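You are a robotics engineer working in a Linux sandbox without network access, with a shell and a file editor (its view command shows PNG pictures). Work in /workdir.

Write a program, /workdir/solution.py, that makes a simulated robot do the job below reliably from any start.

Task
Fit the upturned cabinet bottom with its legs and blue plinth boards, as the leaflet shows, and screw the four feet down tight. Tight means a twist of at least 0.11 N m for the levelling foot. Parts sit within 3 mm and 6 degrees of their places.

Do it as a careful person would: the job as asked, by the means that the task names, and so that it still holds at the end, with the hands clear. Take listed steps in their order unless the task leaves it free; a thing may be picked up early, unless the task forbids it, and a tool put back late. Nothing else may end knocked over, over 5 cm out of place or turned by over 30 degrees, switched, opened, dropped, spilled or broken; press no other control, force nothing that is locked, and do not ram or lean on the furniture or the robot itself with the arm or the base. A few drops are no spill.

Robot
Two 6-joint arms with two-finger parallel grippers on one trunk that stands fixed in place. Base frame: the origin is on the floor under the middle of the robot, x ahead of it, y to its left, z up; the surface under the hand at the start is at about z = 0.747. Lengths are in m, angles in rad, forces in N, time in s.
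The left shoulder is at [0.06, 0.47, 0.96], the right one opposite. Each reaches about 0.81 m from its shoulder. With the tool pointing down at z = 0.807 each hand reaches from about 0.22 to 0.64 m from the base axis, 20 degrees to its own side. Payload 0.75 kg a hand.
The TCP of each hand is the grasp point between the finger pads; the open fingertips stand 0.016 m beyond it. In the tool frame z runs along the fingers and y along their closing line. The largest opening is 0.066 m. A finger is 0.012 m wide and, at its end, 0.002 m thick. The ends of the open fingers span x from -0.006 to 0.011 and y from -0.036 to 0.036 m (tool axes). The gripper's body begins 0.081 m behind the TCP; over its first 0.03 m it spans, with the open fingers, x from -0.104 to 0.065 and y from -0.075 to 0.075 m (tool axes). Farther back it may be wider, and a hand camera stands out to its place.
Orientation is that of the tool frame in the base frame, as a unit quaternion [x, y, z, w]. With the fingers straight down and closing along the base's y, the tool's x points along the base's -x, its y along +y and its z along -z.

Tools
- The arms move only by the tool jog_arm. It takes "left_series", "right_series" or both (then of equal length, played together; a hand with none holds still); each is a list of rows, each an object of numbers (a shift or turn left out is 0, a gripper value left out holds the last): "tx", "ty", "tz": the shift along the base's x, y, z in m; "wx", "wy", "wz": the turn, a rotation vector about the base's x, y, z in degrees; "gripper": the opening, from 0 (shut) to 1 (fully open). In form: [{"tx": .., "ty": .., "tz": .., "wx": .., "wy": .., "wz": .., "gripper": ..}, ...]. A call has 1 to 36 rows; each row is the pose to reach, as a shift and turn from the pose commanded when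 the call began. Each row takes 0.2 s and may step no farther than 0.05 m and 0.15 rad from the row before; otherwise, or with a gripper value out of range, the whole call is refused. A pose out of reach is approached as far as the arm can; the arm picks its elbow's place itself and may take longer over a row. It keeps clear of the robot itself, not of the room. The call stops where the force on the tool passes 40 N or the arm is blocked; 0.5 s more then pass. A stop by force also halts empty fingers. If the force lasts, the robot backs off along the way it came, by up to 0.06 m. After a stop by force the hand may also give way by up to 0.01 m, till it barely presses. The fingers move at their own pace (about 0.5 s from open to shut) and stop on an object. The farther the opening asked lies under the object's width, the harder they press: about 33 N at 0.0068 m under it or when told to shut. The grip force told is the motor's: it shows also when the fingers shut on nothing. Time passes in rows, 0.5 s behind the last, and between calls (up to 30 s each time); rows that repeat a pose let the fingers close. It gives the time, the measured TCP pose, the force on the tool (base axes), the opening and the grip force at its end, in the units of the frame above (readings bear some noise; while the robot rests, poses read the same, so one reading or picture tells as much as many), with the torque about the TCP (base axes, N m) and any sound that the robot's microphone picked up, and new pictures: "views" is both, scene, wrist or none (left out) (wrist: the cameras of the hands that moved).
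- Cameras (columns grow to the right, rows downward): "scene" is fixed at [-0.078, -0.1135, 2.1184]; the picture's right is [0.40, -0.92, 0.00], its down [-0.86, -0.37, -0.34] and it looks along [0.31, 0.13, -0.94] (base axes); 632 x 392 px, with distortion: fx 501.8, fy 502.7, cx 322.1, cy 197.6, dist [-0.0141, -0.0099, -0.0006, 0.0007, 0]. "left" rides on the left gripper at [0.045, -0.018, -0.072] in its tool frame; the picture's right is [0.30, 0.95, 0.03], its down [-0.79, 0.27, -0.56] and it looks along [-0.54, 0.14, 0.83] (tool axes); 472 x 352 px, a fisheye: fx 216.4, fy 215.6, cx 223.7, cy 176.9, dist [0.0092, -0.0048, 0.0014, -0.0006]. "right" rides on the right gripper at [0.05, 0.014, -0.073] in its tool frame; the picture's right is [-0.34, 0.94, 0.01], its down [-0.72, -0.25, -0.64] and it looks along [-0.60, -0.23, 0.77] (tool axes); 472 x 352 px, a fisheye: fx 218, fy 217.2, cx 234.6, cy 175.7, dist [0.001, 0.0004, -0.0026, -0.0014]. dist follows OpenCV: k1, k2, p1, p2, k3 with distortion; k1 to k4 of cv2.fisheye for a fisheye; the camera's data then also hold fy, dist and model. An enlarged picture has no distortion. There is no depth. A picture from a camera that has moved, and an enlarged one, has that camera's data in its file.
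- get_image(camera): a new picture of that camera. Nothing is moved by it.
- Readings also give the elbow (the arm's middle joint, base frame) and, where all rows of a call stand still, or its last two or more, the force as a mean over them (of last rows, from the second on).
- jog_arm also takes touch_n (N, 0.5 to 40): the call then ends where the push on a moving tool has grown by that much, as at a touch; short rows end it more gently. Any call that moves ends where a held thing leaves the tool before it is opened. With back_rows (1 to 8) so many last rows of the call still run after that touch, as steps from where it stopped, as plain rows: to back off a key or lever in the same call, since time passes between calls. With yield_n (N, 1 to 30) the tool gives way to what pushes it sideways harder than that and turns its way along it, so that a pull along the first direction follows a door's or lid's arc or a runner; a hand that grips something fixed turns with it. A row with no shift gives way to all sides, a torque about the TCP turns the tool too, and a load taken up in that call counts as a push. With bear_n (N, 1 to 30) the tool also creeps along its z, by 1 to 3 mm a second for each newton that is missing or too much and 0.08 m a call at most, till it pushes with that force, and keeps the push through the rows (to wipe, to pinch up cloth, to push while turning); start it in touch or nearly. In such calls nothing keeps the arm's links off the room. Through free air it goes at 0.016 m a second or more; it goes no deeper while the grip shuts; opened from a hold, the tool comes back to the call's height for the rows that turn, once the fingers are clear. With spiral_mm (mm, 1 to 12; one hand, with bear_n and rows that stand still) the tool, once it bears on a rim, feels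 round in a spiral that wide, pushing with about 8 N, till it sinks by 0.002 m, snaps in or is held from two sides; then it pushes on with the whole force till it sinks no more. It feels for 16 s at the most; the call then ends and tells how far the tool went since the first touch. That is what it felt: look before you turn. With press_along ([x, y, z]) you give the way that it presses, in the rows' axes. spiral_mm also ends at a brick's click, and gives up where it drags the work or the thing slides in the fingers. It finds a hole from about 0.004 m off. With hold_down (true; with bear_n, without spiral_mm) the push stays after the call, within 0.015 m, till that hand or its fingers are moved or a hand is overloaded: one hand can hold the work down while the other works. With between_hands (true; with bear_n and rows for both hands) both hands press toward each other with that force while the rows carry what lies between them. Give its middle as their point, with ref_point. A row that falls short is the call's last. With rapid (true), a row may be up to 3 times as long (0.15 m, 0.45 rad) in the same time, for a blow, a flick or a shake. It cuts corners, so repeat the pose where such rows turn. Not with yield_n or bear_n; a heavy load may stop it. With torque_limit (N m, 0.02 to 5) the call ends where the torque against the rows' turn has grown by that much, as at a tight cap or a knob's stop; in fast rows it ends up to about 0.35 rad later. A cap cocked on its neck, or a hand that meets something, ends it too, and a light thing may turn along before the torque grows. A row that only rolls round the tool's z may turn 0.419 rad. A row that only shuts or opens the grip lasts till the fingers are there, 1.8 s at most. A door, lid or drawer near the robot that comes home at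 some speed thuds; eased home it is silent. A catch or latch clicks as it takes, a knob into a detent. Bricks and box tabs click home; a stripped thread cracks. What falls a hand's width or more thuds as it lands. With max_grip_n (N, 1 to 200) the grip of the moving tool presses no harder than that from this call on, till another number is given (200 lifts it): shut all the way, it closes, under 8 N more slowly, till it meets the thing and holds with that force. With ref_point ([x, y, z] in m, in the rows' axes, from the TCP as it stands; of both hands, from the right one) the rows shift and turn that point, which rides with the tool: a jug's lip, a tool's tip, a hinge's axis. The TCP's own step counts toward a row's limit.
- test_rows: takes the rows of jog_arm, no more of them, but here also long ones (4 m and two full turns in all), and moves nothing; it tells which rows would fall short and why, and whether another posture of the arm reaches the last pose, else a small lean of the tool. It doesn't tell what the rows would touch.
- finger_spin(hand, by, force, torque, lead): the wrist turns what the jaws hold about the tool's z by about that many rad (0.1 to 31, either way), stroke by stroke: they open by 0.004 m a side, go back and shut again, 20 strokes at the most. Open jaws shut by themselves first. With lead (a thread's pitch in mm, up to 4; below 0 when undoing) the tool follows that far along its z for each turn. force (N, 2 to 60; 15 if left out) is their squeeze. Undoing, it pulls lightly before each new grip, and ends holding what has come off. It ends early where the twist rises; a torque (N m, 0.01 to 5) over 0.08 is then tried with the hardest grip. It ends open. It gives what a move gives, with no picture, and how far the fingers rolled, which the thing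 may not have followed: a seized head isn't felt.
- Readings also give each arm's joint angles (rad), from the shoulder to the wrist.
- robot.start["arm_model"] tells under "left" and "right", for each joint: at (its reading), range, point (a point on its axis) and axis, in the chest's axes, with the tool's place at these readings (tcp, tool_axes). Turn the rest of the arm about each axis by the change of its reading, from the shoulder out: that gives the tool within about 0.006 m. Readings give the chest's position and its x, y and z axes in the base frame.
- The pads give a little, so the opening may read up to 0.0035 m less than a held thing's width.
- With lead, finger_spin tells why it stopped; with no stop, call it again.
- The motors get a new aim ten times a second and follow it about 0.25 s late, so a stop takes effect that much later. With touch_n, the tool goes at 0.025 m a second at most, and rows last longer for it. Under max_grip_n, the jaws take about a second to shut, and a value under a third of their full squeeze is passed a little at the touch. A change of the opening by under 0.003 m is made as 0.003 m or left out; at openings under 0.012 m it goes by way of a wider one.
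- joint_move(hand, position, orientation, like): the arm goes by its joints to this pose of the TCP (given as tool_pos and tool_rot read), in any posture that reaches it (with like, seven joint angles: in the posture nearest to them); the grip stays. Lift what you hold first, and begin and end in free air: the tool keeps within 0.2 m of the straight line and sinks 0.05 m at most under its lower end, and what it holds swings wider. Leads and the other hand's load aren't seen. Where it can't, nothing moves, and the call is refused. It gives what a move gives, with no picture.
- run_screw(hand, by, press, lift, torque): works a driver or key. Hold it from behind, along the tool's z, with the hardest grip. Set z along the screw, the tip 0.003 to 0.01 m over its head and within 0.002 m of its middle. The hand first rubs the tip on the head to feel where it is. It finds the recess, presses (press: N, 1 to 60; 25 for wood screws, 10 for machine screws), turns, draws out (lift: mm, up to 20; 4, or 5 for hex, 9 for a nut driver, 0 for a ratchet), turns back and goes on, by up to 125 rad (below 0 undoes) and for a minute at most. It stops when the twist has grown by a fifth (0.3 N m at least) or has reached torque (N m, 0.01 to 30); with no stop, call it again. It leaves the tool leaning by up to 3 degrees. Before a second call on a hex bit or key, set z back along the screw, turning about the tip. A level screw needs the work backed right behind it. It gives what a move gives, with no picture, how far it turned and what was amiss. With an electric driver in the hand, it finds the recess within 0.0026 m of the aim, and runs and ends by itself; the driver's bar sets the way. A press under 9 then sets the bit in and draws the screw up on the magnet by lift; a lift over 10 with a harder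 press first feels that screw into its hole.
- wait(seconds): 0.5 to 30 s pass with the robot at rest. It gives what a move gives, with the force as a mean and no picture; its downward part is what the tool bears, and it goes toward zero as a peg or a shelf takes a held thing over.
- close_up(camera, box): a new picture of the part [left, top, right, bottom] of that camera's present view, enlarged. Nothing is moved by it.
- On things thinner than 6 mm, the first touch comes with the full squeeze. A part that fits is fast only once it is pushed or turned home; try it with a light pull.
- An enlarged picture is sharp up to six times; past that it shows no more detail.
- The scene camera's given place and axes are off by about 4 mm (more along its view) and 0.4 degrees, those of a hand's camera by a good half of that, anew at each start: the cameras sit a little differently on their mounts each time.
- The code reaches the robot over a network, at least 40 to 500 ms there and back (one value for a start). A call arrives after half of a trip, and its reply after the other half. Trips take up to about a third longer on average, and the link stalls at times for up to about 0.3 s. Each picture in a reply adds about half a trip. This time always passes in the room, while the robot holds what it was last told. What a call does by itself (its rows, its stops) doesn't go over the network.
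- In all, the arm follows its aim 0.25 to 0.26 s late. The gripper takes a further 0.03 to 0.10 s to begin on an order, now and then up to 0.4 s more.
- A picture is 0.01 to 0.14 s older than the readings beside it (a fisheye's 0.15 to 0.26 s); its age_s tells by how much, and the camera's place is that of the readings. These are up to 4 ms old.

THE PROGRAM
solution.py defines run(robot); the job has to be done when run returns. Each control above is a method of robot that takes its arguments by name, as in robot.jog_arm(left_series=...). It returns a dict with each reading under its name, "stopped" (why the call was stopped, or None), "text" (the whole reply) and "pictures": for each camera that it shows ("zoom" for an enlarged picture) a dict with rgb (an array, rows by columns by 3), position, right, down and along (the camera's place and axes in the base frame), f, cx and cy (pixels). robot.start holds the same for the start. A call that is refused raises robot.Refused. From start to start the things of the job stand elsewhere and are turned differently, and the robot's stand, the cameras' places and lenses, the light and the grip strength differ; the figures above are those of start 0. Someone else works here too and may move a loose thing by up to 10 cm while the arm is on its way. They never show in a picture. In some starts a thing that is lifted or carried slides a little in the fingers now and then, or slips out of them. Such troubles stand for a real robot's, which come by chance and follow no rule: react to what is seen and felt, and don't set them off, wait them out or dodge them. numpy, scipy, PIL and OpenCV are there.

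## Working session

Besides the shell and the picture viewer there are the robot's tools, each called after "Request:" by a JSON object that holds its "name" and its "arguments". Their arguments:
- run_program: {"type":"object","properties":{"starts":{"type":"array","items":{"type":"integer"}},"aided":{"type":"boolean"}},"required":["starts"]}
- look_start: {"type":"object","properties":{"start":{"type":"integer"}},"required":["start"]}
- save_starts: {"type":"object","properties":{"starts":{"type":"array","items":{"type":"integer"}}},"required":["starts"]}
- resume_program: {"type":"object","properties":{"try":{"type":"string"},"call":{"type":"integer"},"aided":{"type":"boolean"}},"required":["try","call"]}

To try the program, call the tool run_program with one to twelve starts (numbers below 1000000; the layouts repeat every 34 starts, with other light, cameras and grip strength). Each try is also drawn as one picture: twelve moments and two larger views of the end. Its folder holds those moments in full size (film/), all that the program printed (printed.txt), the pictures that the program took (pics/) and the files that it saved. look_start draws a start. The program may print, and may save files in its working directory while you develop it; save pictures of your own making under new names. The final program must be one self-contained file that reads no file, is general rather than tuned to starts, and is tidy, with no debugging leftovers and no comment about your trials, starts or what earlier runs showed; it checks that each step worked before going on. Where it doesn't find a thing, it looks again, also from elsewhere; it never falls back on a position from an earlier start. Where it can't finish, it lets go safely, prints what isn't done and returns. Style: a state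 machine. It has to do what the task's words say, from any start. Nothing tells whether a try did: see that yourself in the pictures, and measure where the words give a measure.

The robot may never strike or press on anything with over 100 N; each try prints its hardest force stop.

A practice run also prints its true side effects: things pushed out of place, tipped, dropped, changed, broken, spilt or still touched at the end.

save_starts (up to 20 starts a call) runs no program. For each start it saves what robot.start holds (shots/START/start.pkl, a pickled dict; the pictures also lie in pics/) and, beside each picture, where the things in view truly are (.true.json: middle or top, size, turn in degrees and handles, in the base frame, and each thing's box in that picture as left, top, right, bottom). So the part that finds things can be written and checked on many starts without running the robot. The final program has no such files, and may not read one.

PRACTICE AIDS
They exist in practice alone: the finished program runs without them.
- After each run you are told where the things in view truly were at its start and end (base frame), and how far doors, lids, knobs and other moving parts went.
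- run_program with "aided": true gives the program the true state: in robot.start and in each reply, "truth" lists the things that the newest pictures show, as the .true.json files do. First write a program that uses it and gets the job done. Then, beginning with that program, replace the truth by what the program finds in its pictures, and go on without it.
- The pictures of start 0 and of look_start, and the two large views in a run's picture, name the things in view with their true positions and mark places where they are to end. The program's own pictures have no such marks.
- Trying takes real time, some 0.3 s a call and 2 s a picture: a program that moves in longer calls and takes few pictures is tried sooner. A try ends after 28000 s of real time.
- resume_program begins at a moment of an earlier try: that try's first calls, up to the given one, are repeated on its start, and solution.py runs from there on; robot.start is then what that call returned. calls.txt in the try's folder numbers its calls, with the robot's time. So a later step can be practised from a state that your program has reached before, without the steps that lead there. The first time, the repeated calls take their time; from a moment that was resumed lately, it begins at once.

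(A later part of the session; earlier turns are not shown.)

```bash
cd /workdir; sed -n 1,520p src/i_job.py
```

```text
# ---------------------------------------------------------------- the job

# Arm, point looked at (mm on the panel), distance, and turn of the view against the panel.
STATIONS = (('left', 60, 110, 0.28, -45), ('left', 240, 80, 0.38, 10), ('left', 340, 30, 0.36, -85),
            ('right', -20, 60, 0.32, 0), ('right', -220, 60, 0.36, 0), ('right', -320, -10, 0.34, 80))
# Where a missing part is sought in turn (mm on the panel); None stands for the whole kit.
LOOKOUTS = (None, (-120, -130), (120, -130), None, (-340, -110), (400, -60), (-340, 90), (400, 110))
# Arm, point looked at (mm on the panel) and turn of the view, for measuring the finished work.
CHECKPOINTS = (('right', -115, 0, 0), ('left', 0, 70, -90), ('left', 115, 0, -180))
SAFE_HEIGHT = 0.115
HOVER = 0.04
GOOD_FIT = 0.55
TOLERANCE = 3 * MM
THREAD_PITCH = 3 * MM
INWARD = 1.1 * MM
TWIST = 0.17
TIME_LIMIT = 6000
REVIEWS = 14

# How far a fitted part may be expected off its place: millimetres along its axes, and radians about them.
PLAY = dict(socket=(0.3, 0.3, 0.2, 0.01, 0.01, 0.01), leg=(1.2, 1.2, 0.2, 0.03, 0.03, 0.03),
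            long=(1.5, 1.5, 0.1, 0.006, 0.001, 0.012), short=(1.5, 2.5, 0.1, 0.006, 0.002, 0.06),
            foot=(2.5, 2.5, 0.3, 0.03, 0.03, 0.2))

# The pushes in newtons with which a part is tried in its place, and then sent home.
PUSHES = dict(socket=(8, 22, 30), leg=(8, 22, 30), long=(5, 9, 15, 24), short=(3.5, 4.5, 8, 14), foot=(4,))


class Job:
    """The state machine: each state is a method that returns the next one."""

    def __init__(self, robot):
        self.arms = {side: Arm(robot, side) for side in ('left', 'right')}
        self.arms['left'].other, self.arms['right'].other = self.arms['right'], self.arms['left']
        self.kit = Kit()
        self.arm = self.arms['left']
        self.level = 0.9
        self.sightings = []
        self.surveys = self.hunts = self.reviews = self.faults = 0
        self.slot = self.part = self.move = self.spot = None
        self.rng = np.random.default_rng(1)

    # ---- moving

    def use(self, arm):
        """Makes this arm the working one, and parks the other over its own side."""
        other = self.arm = arm.other
        park = pose(rot(0.5 * np.sign(other.chain.shoulder[1]) * Z) @ DOWN,
                    other.chain.shoulder * [1, 1.2, 1] + [0.2, 0, 0.16])
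        if norm(gap(other.T, park)[:3]) > 0.05:
            self.travel(park)
        self.arm = arm

    def travel(self, T, width=None):
        """Goes to a pose over all that stands on the table; tells whether it got there."""
        arm, riders = self.arm, hand_points(FULL_OPEN)[0]
        if arm.held is not None:
            riders = np.r_[riders, apply(inv(arm.T) @ arm.carried, self.shape.corners)]
        return not arm.swing(T, riders, self.level, width)['stopped']

    def withdraw(self, distance=HOVER):
        return not self.arm.line(shift(-distance * way_in(self.arm.T)) @ self.arm.T, 0.008)['stopped']

    def hover(self, goal, height, tries=3):
        """Holds the carried part over a goal."""
        self.arm.poise(self.arm.tool_for(shift(height * Z) @ goal), point=self.tip, within=1.1 * MM, tries=tries)

    def press(self, goal, force, step, stop=-4 * MM):
        """Pushes the carried part down to so far over a goal; tells how high it ends."""
        self.arm.push(self.arm.tool_for(shift(stop * Z) @ goal), self.tip, force, step)
        return self.offset(goal)[2]

    def ease_in(self, goal, end, room):
        """Dips one end of a short board into its groove, eases that long board outward, and lets the other end down."""
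        arm, dips = self.arm, {e: turn(e * 4.5 * DEG * Y) for e in (end, -end)}
        end = max(dips, key=lambda e: min(self.slack_over(goal @ dips[e]), 0))
        dip, outward = dips[end], shift(end * room * X)
        self.hover(goal @ inv(outward) @ dip, self.depth + 9 * MM, tries=4)
        self.press(goal @ inv(outward) @ dip, PUSHES['short'][0], 3.5 * MM, self.depth)
        for _ in range(2):
            arm.line(arm.tool_for(shift(self.depth * Z) @ goal @ outward @ dip), 0.002)
        arm.line(arm.tool_for(shift((self.depth - 4.5 * MM) * Z) @ goal @ outward), 0.0015, free=False)

    def slack_over(self, goal):
        return self.arm.slack(self.arm.tool_for(shift((self.depth + 9 * MM) * Z) @ goal))

    def within_reach(self, goal):
        """Whether the hand has the reach and the room to take the part to a goal, as it now holds it."""
        arm = self.arm
        room = self.kit.terrain(self.part).clearance(apply(arm.tool_for(goal), hand_points(arm.width)[0])).min()
        return room > -MM and self.slack_over(goal) > -4 * MM

    def offset(self, goal):
        return gap(goal, self.arm.carried, at(goal, self.leads.mean(0)))

    def lead_offsets(self):
        return apply(self.arm.carried, self.leads) - apply(self.move.goal, self.leads)

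    @property
    def leads(self):
        return self.slot.leads * self.kit.k * MM

    @property
    def depth(self):
        return self.slot.depth * self.kit.k * MM

    @property
    def tip(self):
        """The carried part's leading point in the tool's frame."""
        return at(inv(self.arm.T) @ self.arm.carried, self.leads.mean(0))

    @property
    def shape(self):
        return self.kit.shapes[self.part.kind]

    @property
    def grasps(self):
        return self.kit.grasps(self.part.kind)

    @property
    def holding(self):
        return -5 * MM < self.arm.width - self.grasps.width < (15 if self.move.skew else 2.5) * MM

    # ---- seeing

    def sight_panel(self, view, fit):
        """Keeps a view of the panel for the calibration, if the fit is a good one."""
        if fit.score < 0.7 or fit.count < 120:
            return False
        T = fit.T if fit.T[1, 0] > 0 else fit.T @ turn(np.pi * Z)
        self.sightings.append((view, inv(T) @ view.T, self.kit.k, fit.noise()))
        self.calibrate(T if len(self.sightings) == 1 else self.kit.P)
        return True

    def calibrate(self, guess):
        """Finds the panel's pose and the kit's scale that suit all sightings best, and both arms' errors."""
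        def surprises(x):
            P, found, last = pose(rot(x[3] * Z), x[:3]), [[(x[4] - 0.96) / 0.04]], {}
            for arm in self.arms.values():
                arm.calibration.reset()
            for view, camera, k, noise in self.sightings:
                calibration, q = view.arm.calibration, view.arm.chain.angles(view.reading)
                calibration.moved(q - last.get(view.arm, q))
                last[view.arm] = q
                measured = P @ pose(camera[:3, :3], camera[:3, 3] * x[4] / k)
                found.append(calibration.update(view.reading, measured, noise, P[:3, 3]))
                view.T = calibration.camera(view.reading)
            return np.concatenate(found)
        x = np.r_[guess[:3, 3], heading(guess[:3, 0]), self.kit.k]
        for _ in range(2):
            now = surprises(x)
            slope = np.array([surprises(x + step) - now for step in 1e-4 * np.eye(5)]).T / 1e-4
            x = x - np.linalg.lstsq(slope, now, rcond=None)[0]
        surprises(x)
        self.kit.settle(pose(rot(x[3] * Z), x[:3]), x[4])
        self.level = x[2] + SAFE_HEIGHT

    def fix(self, views, others):
        """Corrects the working arm's calibration by where its camera sees the work."""
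        arm, P, work = self.arm, self.kit.P, self.kit.work()
        pivot = at(P, work.middle)
        doubt = 2 * arm.calibration.doubt(arm.reading, pivot) + covariance(0.5 * MM, 0.002)
        fit = search(work, P, views, doubt + slide(1.5 * MM), others, tries=4000, keep=3)
        if fit.score < 0.58:
            fit = better(fit, search(work, P, views, 5 * doubt + slide(3 * MM), others, tries=10000, keep=3))
        if fit.score < 0.5 and fit.count > 150:
            wide = search(work, P, views, doubt + slide(15 * MM), others, tries=30000)
            fit = wide if wide.score > max(fit.score + 0.12, 0.55) else fit
        if fit.score < 0.45 or fit.count < 80:
            return False
        for each in self.arms.values():
            each.calibration.loosen(2 * max(norm(gap(P, fit.T, pivot)[:2]) - 2 * MM, 0) * (fit.score > 0.53))
        arm.calibration.update(arm.reading, P @ inv(fit.T) @ arm.camera, fit.noise(), pivot)
        for view in views:
            view.T = arm.camera
        return True

    def fit_part(self, T, views, spread, others=Solids(), tries=6000):
        """The fit of the present part round a pose. A foot is round, so its turn is kept as it was."""
        if self.part.kind != 'foot':
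            return search(self.shape, T, views, spread, others, tries)
        fit = search(self.shape, T, views, spread + covariance(0, [0, 0, 0.2], T[:3, :3]), others, tries)
        fit.T = fit.T @ turn((T[:3, 2] @ gap(fit.T, T)[3:]) * Z)
        return fit

    def locate(self, views, spread):
        """The fit of the present part where it lies.

        A socket looks much the same after a quarter turn, and only the bore tells a leg's ends apart."""
        kit, part = self.kit, self.part
        others = kit.solids(part).near(part.T[:3, 3], 0.15)
        fit = self.fit_part(part.T, views, spread, others)
        if fit.score < 0.65:
            fit = better(fit, self.fit_part(part.T, views, spread + covariance(2 * MM, 0.13), others, 20000))
        if part.kind == 'socket':
            fit = better(fit, self.fit_part(fit.T @ turn(np.pi / 2 * Z), views, spread, others))
        if part.kind == 'short' and (abs(kit.misfit(self.slot, fit.T)[:3]) < [7 * MM, 7 * MM, 2 * MM]).all():
            fit.T = slide_to_ends(self.shape, fit.T, views)
        if part.kind == 'leg':
            fit.T = max(fit.T, fit.T @ self.shape.flip, key=lambda T: bore_shows(kit, T, views, others))
        return fit

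    def check_hand(self):
        """Sees how the part sits in the hand, and the hand over the work; gives the wide and the close view."""
        arm = self.arm
        whole = arm.look()
        close = arm.zoom(np.r_[apply(self.move.goal, self.shape.corners), apply(arm.carried, self.shape.corners)], 40)
        views, pad = [close, whole][:len(self.leads)], at(arm.T, PAD)
        spread = covariance([3.5 * MM, 0.8 * MM, 4 * MM], [0.016, 0.13, 0.016], arm.T[:3, :3],
                            at(arm.carried, self.shape.middle) - pad)
        fit = self.fit_part(arm.carried, views, spread)
        for swing in (0, -18, 18, -36, 36):
            if fit.score < GOOD_FIT + 0.07 * (swing == 0 or len(views) > 1):
                swung = nudge(arm.carried, np.r_[0, 0, 0, swing * DEG * arm.T[:3, 1]], pad)
                wider = spread + (2 if swing else 7) * covariance([4 * MM, MM, 5 * MM], 0.02, arm.T[:3, :3])
                fit = better(fit, self.fit_part(swung, views, wider, tries=20000))
        if fit.score > 0.45:
            arm.held = inv(arm.camera) @ fit.T
        self.fix([whole, close], self.shape.solids.moved(arm.carried) + self.kit.loose_solids(self.part))
        return [whole, close]

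    def sight_opening(self, views):
        """The goal, moved as far as the parts that it goes into sit off their places, and how far these close in."""
        kit, goal = self.kit, self.move.goal
        points = apply(shift(self.depth * Z) @ goal, self.leads)
        shifts = np.zeros_like(points)
        for i, mate in enumerate(map(kit.mate, points)):
            if mate:
                home, shape = kit.homes(mate)[0], kit.shapes[mate.kind]
                others = kit.work(mate).solids.moved(kit.P) + self.shape.solids.moved(self.arm.carried)
                if mate.kind == 'long':
                    play = covariance([MM, 1.2 * MM, 0.3 * MM], [0.012, 0.004, 0.012], kit.P[:3, :3])
                    fit = search(shape, home, views, play, others)
                else:
                    sway = 2.5 if self.slot.kind == 'foot' else 1.0
                    play = covariance([0.7 * MM * sway, 0.7 * MM * sway, 0.2 * MM], [0.005 * sway ** 2] * 2 + [0.01])
                    fit = refine(shape, home, views[1:], play, others, (4 * sway, 3 * sway, 2 * sway, 2, 1.5))
                shifts[i] = (at(fit.T @ inv(home), points[i]) - points[i]) * [1, 1, 0] * (fit.score > 0.5)
        arms = points - points.mean(0)
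        yaw = np.cross(arms, shifts).sum(0) / ((arms ** 2).sum() + 1e-9)
        return nudge(goal, np.r_[shifts.mean(0), yaw], points.mean(0)), -(shifts * unit(arms)).sum()

    def peek(self):
        """Sights the opening from aside, since a foot in the hand hides its leg."""
        self.hover(shift(-0.03 * unit(self.arm.T[:3, 0] * [1, 1, 0])) @ self.move.goal, self.depth + 0.016, tries=1)
        return self.sight_opening(self.check_hand())[0]

    def look_into(self, leg):
        """A view of one end of a leg that lies."""
        arm, axis = self.arm, unit(leg.T[:3, 2] * [1, 1, 0])
        ends = (-1, 1) if abs(leg.T[2, 2]) < 0.2 else (np.sign(leg.T[2, 2]),)
        poses = np.array([arm.vantage(self.kit.middle(leg) + end * 0.15 * axis + 0.04 * ahead, 0.19, heading(ahead))
                          for end in ends for ahead in (np.cross(Z, axis), np.cross(axis, Z))])
        costs = pose_costs(arm, poses, self.kit.terrain(), FULL_OPEN, 0)
        if np.isfinite(costs.min()):
            self.travel(poses[costs.argmin()], FULL_OPEN)
        return arm.zoom(apply(leg.T, self.shape.corners), 45)

    def feel_rim(self, opening):
        """The height at which a foot's stem stands on its leg, beside the bore."""
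        beside = shift(8 * MM * self.kit.P[:3, 0]) @ opening
        self.hover(beside, self.depth + 4.5 * MM, tries=2)
        height = self.press(beside, PUSHES['foot'][0], 3.5 * MM, self.depth - 5 * MM)
        self.arm.relax()
        return height

    def scan(self, views, spot=None, radius=0.0):
        """Adds the missing parts that these views show."""
        kit = self.kit
        scout = Scout(kit, views, spot, radius)
        fitted = [kit.shapes[s.kind].solids.moved(kit.homes(s)[0]) for s in kit.slots if s.done]
        scout.explain(sum(fitted, kit.loose_solids()))
        kit.loose += scout.find(kit.missing())

    def measure(self):
        """The fits of all fitted parts against the panel, from views over three of its sides."""
        kit, stations = self.kit, []
        for side, x, y, yaw in CHECKPOINTS:
            self.use(self.arms[side])
            arm = self.arm
            self.travel(arm.vantage(kit.point(x, y, 40), 0.25, heading(kit.P[:3, 0]) + yaw * DEG), FULL_OPEN)
            stations.append([arm.look()] + [
                arm.zoom(np.array([kit.point(135 * i, 88 * j), kit.point(50 * i, 10 * j, 85)]), 25)
                for i in (-1, 1) for j in (-1, 1) if i * x + j * y > 0])
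            self.fix(stations[-1], kit.loose_solids())
        slots = [slot for slot in kit.slots if slot.done]
        kinds, homes = [slot.kind for slot in slots], [kit.homes(slot)[0] for slot in slots]
        plays = [covariance(np.array(PLAY[kind][:3]) * MM, PLAY[kind][3:], T[:3, :3]) for kind, T in zip(kinds, homes)]
        fits = fit_together([kit.shapes[kind] for kind in ['panel'] + kinds], [kit.P] + homes,
                            [covariance(1e-6, 1e-6)] + plays, stations, covariance(3 * MM, 0.01))[1:]
        for kind, fit in zip(kinds, fits):
            if kind == 'short':
                fit.T = slide_to_ends(kit.shapes[kind], fit.T, sum(stations, []))
        return dict(zip(slots, fits))

    def let_down(self):
        self.kit.letdowns.append((self.part.kind, self.kit.middle(self.part), self.part.T @ self.move.grasp))

    def lose(self, spot):
        """Gives up what was known of the present part, and looks for it round a spot."""
        self.kit.loose.remove(self.part)
        self.arm.held, self.spot = None, spot
        return self.inspect

    # ---- planning

    def slot_costs(self, costs):
        """A foot's place counts only where the hand can go on to turn it."""
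        if self.slot.kind != 'foot':
            return costs
        lengths = run_lengths(np.isfinite(costs))
        return costs + np.where(lengths > 2, 6 / np.maximum(lengths, 1), np.inf)

    def stops(self, part, terrain, lying):
        kit = self.kit
        tilts = (0,) + LYING[part.kind] * (lying and part.kind in ('socket', 'leg', 'foot'))
        places = [resting_places(part.kind, kit.shapes[part.kind], kit.P, kit.k, terrain, tilt) for tilt in tilts]
        stops, tolls = map(np.concatenate, zip(*places))
        if part.kind in ('leg', 'foot'):
            roll = heading(part.T[2]) - np.pi / 2
            stops = stops @ turn((wrap(roll, np.pi / (12 if part.kind == 'foot' else 2)) - roll) * Z)
        tolls = tolls + 8 * self.slot.unhooked * (stops[:, 2, 3] > kit.P[2, 3] - 5 * MM)
        return stops, tolls + sum(8 * (norm(stops[:, :3, 3] - spot) < 0.04) for spot in kit.bumps)

    def first_move(self, part, terrain, poses, onward, goals, margin, skew, squeeze):
        """The cheapest move to one of these poses, of which the first so many are goals."""
        kit, arms, grasps = self.kit, list(self.arms.values()), self.kit.grasps(part.kind)
        opening, squared = min(grasps.width + margin, FULL_OPEN), nudge(part.T, np.r_[0, 0, 0, skew * Z], kit.middle(part))
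        rise = self.slot.rise * MM if self.slot.unhooked else 0.05
        costs = onward + cost_table(arms, grasps, squared[None], terrain, opening, rise=rise, squeeze=squeeze)
        costs += np.tile(kit.shunning(squared @ grasps.poses), 2)
        costs += max(0, 4 - part.evidence) - (part is self.part) + 2 * (opening < grasps.opening)
        if skew:
            costs += 2 + abs(skew) * (3 + 15 * angle_between(poses[:, 2:3, :3], part.T[2, :3]))
        if skew or self.slot.unhooked:
            costs[:goals] = np.inf
        i, arm, j = np.unravel_index(costs.argmin(), (len(poses), len(arms), len(grasps.poses)))
        twist = inv(part.T) @ squared
        return Move(costs.min(), arms[arm], twist @ grasps.poses[j], opening, poses[i] @ inv(twist), i < goals, skew)

    def plan(self, part, effort):
        """The first move of the cheapest way to the slot: at effort 0 straight there, at 1 also by way of
        places where the part stands, at 2 also by those where it lies, and with cramped or skew grasps."""
        kit, arms = self.kit, list(self.arms.values())
        grasps, terrain, goals = kit.grasps(part.kind), kit.terrain(part), kit.homes(self.slot)
        if kit.started(self.slot, part):
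            goals = goals[[norm(gap(goals, part.T)[:, 3:]).argmin()]]
            if part.kind == 'foot':
                return plan_stroke(arms, grasps, part.T, goals[0], terrain)
        poses = goals
        ends = cost_table(arms, grasps, goals, terrain, grasps.width + 9 * MM, rise=self.slot.rise * MM)
        onward = 1.5 * self.slot_costs(ends)
        if effort:
            stops, tolls = self.stops(part, terrain, effort > 1)
            between = cost_table(arms, grasps, stops, terrain, grasps.opening)
            poses, onward = np.r_[goals, stops], np.r_[onward, onward_costs(onward, between, tolls)]
        skewed = [(20, -15), (20, 15), (24, -30), (24, 30), (24, 45)] * (not self.slot.unhooked)
        manners = [(16, 0)] + ([(9, 0)] + skewed) * (effort > 1)
        squeeze = 2.5 * MM * (effort > 1)
        return min((self.first_move(part, terrain, poses, onward, len(goals), margin * MM, skew * DEG, squeeze)
                    for margin, skew in manners), key=lambda move: move.cost)

    def wants_work(self, slot, fit):
        """Whether a fitted part is gone, or off its place; the oftener it was put right, the less is asked of it."""
        if fit.score < 0.4:
            return fit.score < 0.3 and fit.count > 100
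        step = self.kit.misfit(slot, fit.T)
        misfit = norm(step[:3])
        if misfit > TOLERANCE or self.reviews == REVIEWS:
            return misfit > TOLERANCE
        if slot.kind == 'long' and any(other.unhooked for other in self.kit.slots):
            misfit += (0.3 + DIM['groove_x'] * abs(step[5])) * MM
        if misfit < (1.55 + 0.3 * slot.reopened) * MM:
            return False
        self.slot, slot.done = slot, False
        cost = self.plan(Part(slot.kind, fit.T, 9, True), 0).cost
        slot.done = True
        return cost < 14

    # ---- states

    def gauge(self):
        """Measures how each camera sits on its hand, if need be against other backgrounds."""
        for arm in self.arms.values():
            arm.grip(FULL_OPEN)
            for yaw in (0.6, -0.6, 1.2, 0):
                if arm.gauge():
                    break
                self.use(arm)
                self.travel(arm.vantage(np.array([0.4, arm.chain.shoulder[1] / 3, 0.775]), 0.36, yaw))
        return self.seek_panel

    def seek_panel(self):
        for side, x, y in (('left', 0.45, 0.1), ('left', 0.58, 0.1), ('left', 0.45, 0.3), ('right', 0.45, -0.1)):
            self.use(self.arms[side])
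            self.travel(self.arm.vantage(np.array([x, y, 0.775]), 0.38, 0), FULL_OPEN)
            view = self.arm.look()
            if self.sight_panel(view, find_panel(view, self.kit.shapes['panel'], 0.775)):
                return self.survey
        return self.finish

    def survey(self):
        """Looks over the whole kit; the first time it also calibrates, later it looks from other places."""
        kit, first = self.kit, self.surveys == 0
        views = [s[0] for s in self.sightings if first]
        for side, *station in STATIONS:
            x, y, distance, yaw = station + (not first) * self.rng.normal(size=4) * [50, 60, 0.02, 30]
            self.use(self.arms[side])
            arm = self.arm
            self.travel(arm.vantage(kit.point(x, y), distance, heading(kit.P[:3, 0]) + (yaw - 90) * DEG), FULL_OPEN)
            view = arm.look()
            views.append(view)
            panel, doubt = kit.shapes['panel'], 2 * arm.calibration.doubt(arm.reading, kit.P[:3, 3])
            if not first:
                self.fix([view], kit.loose_solids())
            elif not self.sight_panel(view, search(panel, kit.P, [view], doubt, tries=30000)):
                self.sight_panel(view, find_panel(view, panel, kit.P[2, 3]))
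        if first:
            kit.obstacles = find_leaflet(kit, views) + find_grinder(kit, views)
        self.surveys += 1
        kit.loose = list(filter(kit.slot_of, kit.loose))
        self.scan(views)
        return self.choose

    def inspect(self):
        """Looks round one spot from three sides."""
        self.use(min(self.arms.values(), key=lambda arm: norm(arm.chain.shoulder - self.spot) - 0.05 * (arm is self.arm)))
        arm, views = self.arm, []
        outward = heading(self.spot - arm.chain.shoulder) + self.rng.uniform(-0.3, 0.3)
        for yaw, distance in ((-1.2, 0.24), (0, 0.28), (1.2, 0.24)):
            target = np.r_[self.spot[:2], self.kit.P[2, 3]] - 0.03 * rot((outward + yaw) * Z) @ X
            self.travel(arm.vantage(target, distance, outward + yaw), FULL_OPEN)
            views.append(arm.look())
            self.fix(views[-1:], self.kit.loose_solids())
        self.scan(views, self.spot, 0.16)
        return self.choose

    def choose(self):
        """Plans the next move for the first open slot. Parts that lie on the panel come first.

        All feet are started before one is tightened, since that twist rocks the other legs."""
        kit = self.kit
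        slot = self.slot = min(kit.open_slots(), key=lambda s: s.turned > 300 * DEG, default=None)
        if slot is None:
            return self.review
        if self.arm.clock > TIME_LIMIT or slot.moves > 70:
            return self.finish
        slot.moves += 1
        parts = [part for part in kit.loose if part.kind == slot.kind and kit.slot_of(part) in (slot, None)]
        for group in (list(filter(kit.slot_of, parts)), list(filter(kit.on_panel, parts)), parts):
            for effort, enough in enumerate((5, 14, np.inf)):
                moves = [self.plan(part, effort) for part in group]
                if any(move.cost < enough for move in moves):
                    self.move, self.part = min(zip(moves, group), key=lambda pair: pair[0].cost)
                    return self.approach
            if slot.unhooked:
                slot.unhooked = False
                return self.choose
        for self.part in parts:
            if not self.part.inspected and not kit.slot_of(self.part):
                return self.lose(kit.middle(self.part))
        return self.hunt

    def hunt(self):
        """No part for the open slot is known or can be taken: looks somewhere else."""
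        kit, lookout = self.kit, LOOKOUTS[self.hunts % len(LOOKOUTS)]
        self.hunts += 1
        if self.hunts > 4 * len(LOOKOUTS):
            return self.finish
        if lookout is None:
            return self.survey
        kit.loose = [part for part in kit.loose if part.kind != self.slot.kind or kit.slot_of(part)]
        self.spot = kit.point(*lookout)
        return self.inspect

    def approach(self):
        """Brings the open hand over the part, and looks until the part stays where the hand expects it."""
        self.use(self.move.arm)
        arm, part, planned = self.arm, self.part, self.part.T
        if part.kind == 'leg' and abs(part.T[2, 2]) < 0.7:
            if self.locate([self.look_into(part)], covariance(6 * MM, 0.1)).T[:3, 2] @ part.T[:3, 2] < 0:
                part.T = part.T @ self.shape.flip
                return self.choose
        way = way_in(part.T @ self.move.grasp)
        self.travel(shift(-1.3 * HOVER * way) @ part.T @ self.move.grasp, self.move.opening)
        tilt = 0.04 if part.T[2, 2] > 0.999 else 0.12
        if self.kit.slot_of(part):
            self.fix([arm.look()], self.kit.loose_solids())
        for attempt in range(5):
            fit = self.locate([arm.zoom(apply(part.T, self.shape.corners), 45)], covariance(6 * MM, [tilt, tilt, 0.08]))
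            if fit.score < GOOD_FIT:
                break
            step, change = gap(part.T, fit.T, self.kit.middle(part)), gap(planned, fit.T, self.kit.middle(part))
            part.T, part.evidence = fit.T, max(part.evidence, 4)
            if norm(change[:3]) > 0.015 or norm(change[3:]) > 0.2 or arm.slack(part.T @ self.move.grasp) < -3 * MM:
                return self.choose
            if attempt and norm(step[:3]) < 2.5 * MM:
                return self.grasp
            arm.poise(shift(-0.8 * HOVER * way) @ part.T @ self.move.grasp, way)
        self.let_down()
        return self.verify if self.kit.slot_of(part) else self.lose(self.kit.middle(part))

    def grasp(self):
        arm, part, T = self.arm, self.part, self.part.T @ self.move.grasp
        if arm.descend(T, way_in(T)):
            arm.grip(0)
            if self.holding:
                meant = inv(self.move.grasp)
                across_pads = gap(meant, inv(arm.T) @ part.T, np.zeros(3)) * [1, 0, 1, 0, 1, 0]
                arm.held = inv(arm.calibration.bracket()) @ nudge(meant, across_pads, np.zeros(3))
                if not self.kit.slot_of(part):
                    return self.carry
                return self.centre if self.move.final else self.lift_out
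            arm.grip(self.move.opening)
        self.withdraw()
        self.let_down()
        return self.choose
```

```bash
cd /workdir; sed -n 520,740p src/i_job.py
```

```text
    def lift_out(self):
        """Draws the part out of its slot in stages, each of them aimed anew."""
        start = self.arm.T
        for rise in np.linspace(0, self.depth + 8 * MM, 6)[1:]:
            self.arm.line(shift(rise * Z) @ start, 0.005)
        return self.carry

    def carry(self):
        arm, move = self.arm, self.move
        above = shift((0.02 + move.final * self.depth) * Z) @ move.goal
        arrived = self.withdraw() and self.travel(arm.tool_for(above))
        if not arrived and self.holding:
            self.travel(arm.tool_for(above))
        if not self.holding:
            return self.lose(arm.T[:3, 3])
        self.check_hand()
        return self.enter if move.final else self.set_down

    def stow(self):
        """Picks a free place for the part in the hand."""
        arm, terrain = self.arm, self.kit.terrain(self.part)
        stops, tolls = self.stops(self.part, terrain, True)
        costs = pose_costs(arm, arm.tool_for(stops), terrain, self.move.opening) + tolls + 6 * (stops[:, 2, 2] < 0.99)
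        costs += self.rng.uniform(0, 0.5, len(costs))
        self.move.goal, self.move.final = stops[costs.argmin()], False
        return self.carry

    def set_down(self):
        """Lowers the part until it stands; where it meets something too soon, another place is tried."""
        self.slot.moves += 1
        self.hover(self.move.goal, 6 * MM + 9 * MM * (self.part.kind in NESTS), tries=2)
        for force in (2.5, 5):
            height = self.press(self.move.goal, force, 3.5 * MM, -8 * MM)
            if not self.holding:
                return self.lose(self.arm.T[:3, 3])
            if height < 6 * MM or self.slot.moves > 60:
                return self.release
        self.kit.bumps.append(self.move.goal[:3, 3])
        return self.stow

    def enter(self):
        """Lines the part up with its opening, and feels and sees whether it goes in."""
        arm, slot, goal, hidden = self.arm, self.slot, self.move.goal, self.slot.kind == 'foot'
        attempt = slot.tries % 9
        slot.tries += 1
        if attempt == 8 or norm(gap(arm.carried @ self.move.grasp, arm.T)[3:]) > 18 * DEG or not self.within_reach(goal):
            return self.stow
        opening = self.peek() if hidden else goal
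        self.hover(opening, self.depth + 8 * MM, tries=1)
        views = self.check_hand()
        opening, pinch = (opening, 0) if hidden else self.sight_opening(views)
        mouth = self.feel_rim(opening) if hidden else self.depth
        aim = shift((attempt + 1) // 3 * 0.8 * MM * rot(2.4 * slot.tries * Z) @ X - self.move.drift) @ opening
        if slot.kind == 'short':
            self.ease_in(aim, (-1) ** slot.tries, max(pinch / 2 + 0.8 * MM, 0))
        else:
            self.hover(aim, mouth + 4.5 * MM, tries=4)
        for depth in (7, 14)[:len(self.leads)]:
            height = self.press(aim, PUSHES[slot.kind][0] * (1 + attempt / 8), 3.5 * MM, mouth - depth * MM)
            self.part.T = shift(height * Z + self.move.drift) @ aim
            if not self.holding:
                return self.slipped
            if len(self.leads) > 1:
                self.check_hand()
                height = self.lead_offsets()[:, 2].max()
            else:
                self.move.drift = 0.6 * self.move.drift + 0.4 * self.offset(aim)[:3] * [1, 1, 0]
            if height > mouth - (1.8 if hidden else 2.5) * MM:
                return self.back_out
            if height < mouth - 6 * MM:
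                break
        slot.turned = 0.0
        return self.centre if hidden else self.seat

    def centre(self):
        """Brings a part that stands in its slot upright, and to the slot's middle."""
        arm, goal = self.arm, self.move.goal
        height = self.offset(goal)[2]
        self.part.T = shift(height * Z) @ goal
        touch_up = self.slot.reopened and (self.slot.twists > 1 if self.slot.kind == 'foot' else height < 3 * MM)
        for _ in range(3):
            if norm(self.lead_offsets()[:, :2]).max() > (0.7 if touch_up else 2) * MM:
                arm.line(arm.tool_for(self.part.T), 0.002)
        if not touch_up:
            return self.screw if self.slot.kind == 'foot' else self.seat
        self.press(goal, 3, 3 * MM)
        return self.release

    def seat(self):
        """Pushes the part home, and harder only while it is seen to go straight. If it sticks, it is taken afresh."""
        goal = self.move.goal
        aim = shift(gap(self.part.T, goal)[2] * Z) @ self.part.T
        for force in PUSHES[self.slot.kind][1:]:
            height = self.press(aim, force, 5 * MM)
            if not self.holding:
                return self.slipped
            if height > 2 * MM:
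                self.check_hand()
            if self.offset(goal)[2] < 2 * MM:
                return self.release
            if norm(self.lead_offsets()[:, :2]).max() > 2.2 * MM:
                break
        self.slot.jams += 1
        inside = self.lead_offsets()[:, 2].max() < self.depth - 10 * MM
        return self.release if inside and self.slot.jams % 3 else self.back_out

    def back_out(self):
        """Lifts the part clear of its opening, in stages so that no sideways push drags the work along."""
        arm = self.arm
        arm.relax()
        for _ in range(6):
            rise = self.depth + 8 * MM - self.lead_offsets()[:, 2].min()
            if rise > 4 * MM:
                arm.line(shift(min(rise, 0.02) * Z) @ arm.T, 0.005)
        return self.enter if self.holding else self.slipped

    def slipped(self):
        """The part has left the hand at its slot."""
        self.part.T, self.arm.held = shift(self.depth / 3 * Z) @ self.move.goal, None
        self.arm.grip(self.grasps.width + 9 * MM)
        self.withdraw()
        return self.verify

    def screw(self):
        """Turns the foot as far as the arm can, or until it takes the full twist; the nearer that is, the slower.

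        The leg is held a little inward, so that its long board stays closed on the short ones."""
        arm, slot, first = self.arm, self.slot, self.arm.carried
        T = shift(-INWARD * np.sign(slot.place[1]) * self.kit.P[:3, 1]) @ self.part.T
        start = arm.tool_for(pose(rot(heading(first[:3, 0]) * Z), T[:3, 3]))

        def helix(angles):
            return shift(np.outer(angles / (2 * np.pi), -THREAD_PITCH * Z)) @ sweep(start, T[:3, 3], angles)
        count = max(6, 3 + stroke_lengths(arm, helix(FULL_TURN), self.kit.terrain(self.part), self.grasps.width + 9 * MM)[3])
        angles = [a for i, a in enumerate(FULL_TURN[1:count]) if i % 2 or slot.turned + a > 800 * DEG]
        if slot.twists:
            angles = np.union1d(angles, np.arange(1, 16) * DEG)
        stopped = arm.wind(helix(np.array(angles)), self.tip, PUSHES['foot'][0], torque_limit=TWIST)['stopped']
        turned = wrap(heading(first[:3, 0]) - heading(arm.carried[:3, 0]) - 170 * DEG) + 170 * DEG
        slot.turned += turned
        slot.twists = ('torque' in str(stopped)) * (1 + slot.twists * (turned < 35 * DEG))
        return self.release

    def release(self):
        arm = self.arm
        arm.relax()
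        self.part.T, arm.held = arm.carried, None
        arm.grip(max(arm.width, self.grasps.width) + 9 * MM)
        self.withdraw()
        if self.move.skew:
            return self.lose(self.kit.middle(self.part))
        return self.verify if self.move.final and (self.part.kind != 'foot' or self.slot.twists > 1) else self.choose

    def verify(self):
        """Sees whether the part stands in its slot and how far in, if need be from other sides."""
        arm, kit, part, slot = self.arm, self.kit, self.part, self.slot
        outward = heading(kit.middle(part) - arm.chain.shoulder)
        for yaw in (0, -0.8, 0.8):
            if yaw:
                self.travel(arm.vantage(kit.middle(part), 0.2, outward + yaw), FULL_OPEN)
            views = [arm.look(), arm.zoom(apply(part.T, self.shape.corners), 60)]
            self.fix(views, kit.loose_solids())
            fit = self.locate(views, covariance([2 * MM, 2 * MM, 6 * MM], 0.03))
            if fit.score > 0.48:
                break
        else:
            return self.lose(kit.middle(part))
        part.T, misfit = fit.T, kit.misfit(slot, fit.T)
        fast = slot.twists > 1 if part.kind == 'foot' else abs(misfit[5]) < 4 * DEG
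        if fast and norm(misfit[:2]) < 2.5 * MM and abs(misfit[2]) < 2.2 * MM and norm(misfit[3:5]) < 4 * DEG:
            slot.done = True
            kit.loose.remove(part)
        return self.choose

    def review(self):
        """Measures the work, and reopens the slots of unhooked boards, or else of the feet, or else of the boards."""
        kit, fits = self.kit, self.measure()
        self.reviews += 1
        for slot, fit in fits.items():
            slot.unhooked = (slot.kind == 'short' and fit.score > 0.35 and self.reviews < REVIEWS - 4
                             and kit.off_grooves(fits, slot) > (1.7 + 0.3 * slot.reopened) * MM)
        off = [slot for slot in fits if slot.unhooked]
        for kind in ('foot', 'long', 'short'):
            off = off or [slot for slot in fits if slot.kind == kind and self.wants_work(slot, fits[slot])]
        for slot in kit.slots:
            slot.unhooked = slot.unhooked and bool(off) and self.reviews < REVIEWS - 2
            if slot in off:
                kit.reopen(slot, fits[slot])
        return self.choose if kit.open_slots() and self.reviews < REVIEWS else self.finish

    def recover(self):
        """After a call that failed: puts away what the hand holds, and looks afresh."""
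        if self.arm.held is not None:
            self.part.T = self.arm.carried
            return self.release if self.kit.slot_of(self.part) else self.stow
        return self.survey if self.sightings and self.faults < 5 else self.finish

    def finish(self):
        self.use(self.arm.other)
        self.use(self.arm.other)


def run(robot):
    job = Job(robot)
    state = job.gauge
    while state and job.faults < 10:
        try:
            state = state()
        except (robot.Refused, ValueError, IndexError, cv2.error) as fault:
            print(f'The step "{state.__name__}" failed: {fault}')
            job.faults += 1
            state = job.recover
    undone = [slot.name for slot in job.kit.slots if not slot.done]
    print('Not done: ' + ', '.join(undone) if undone else 'All parts are fitted and the feet are tight.')
```

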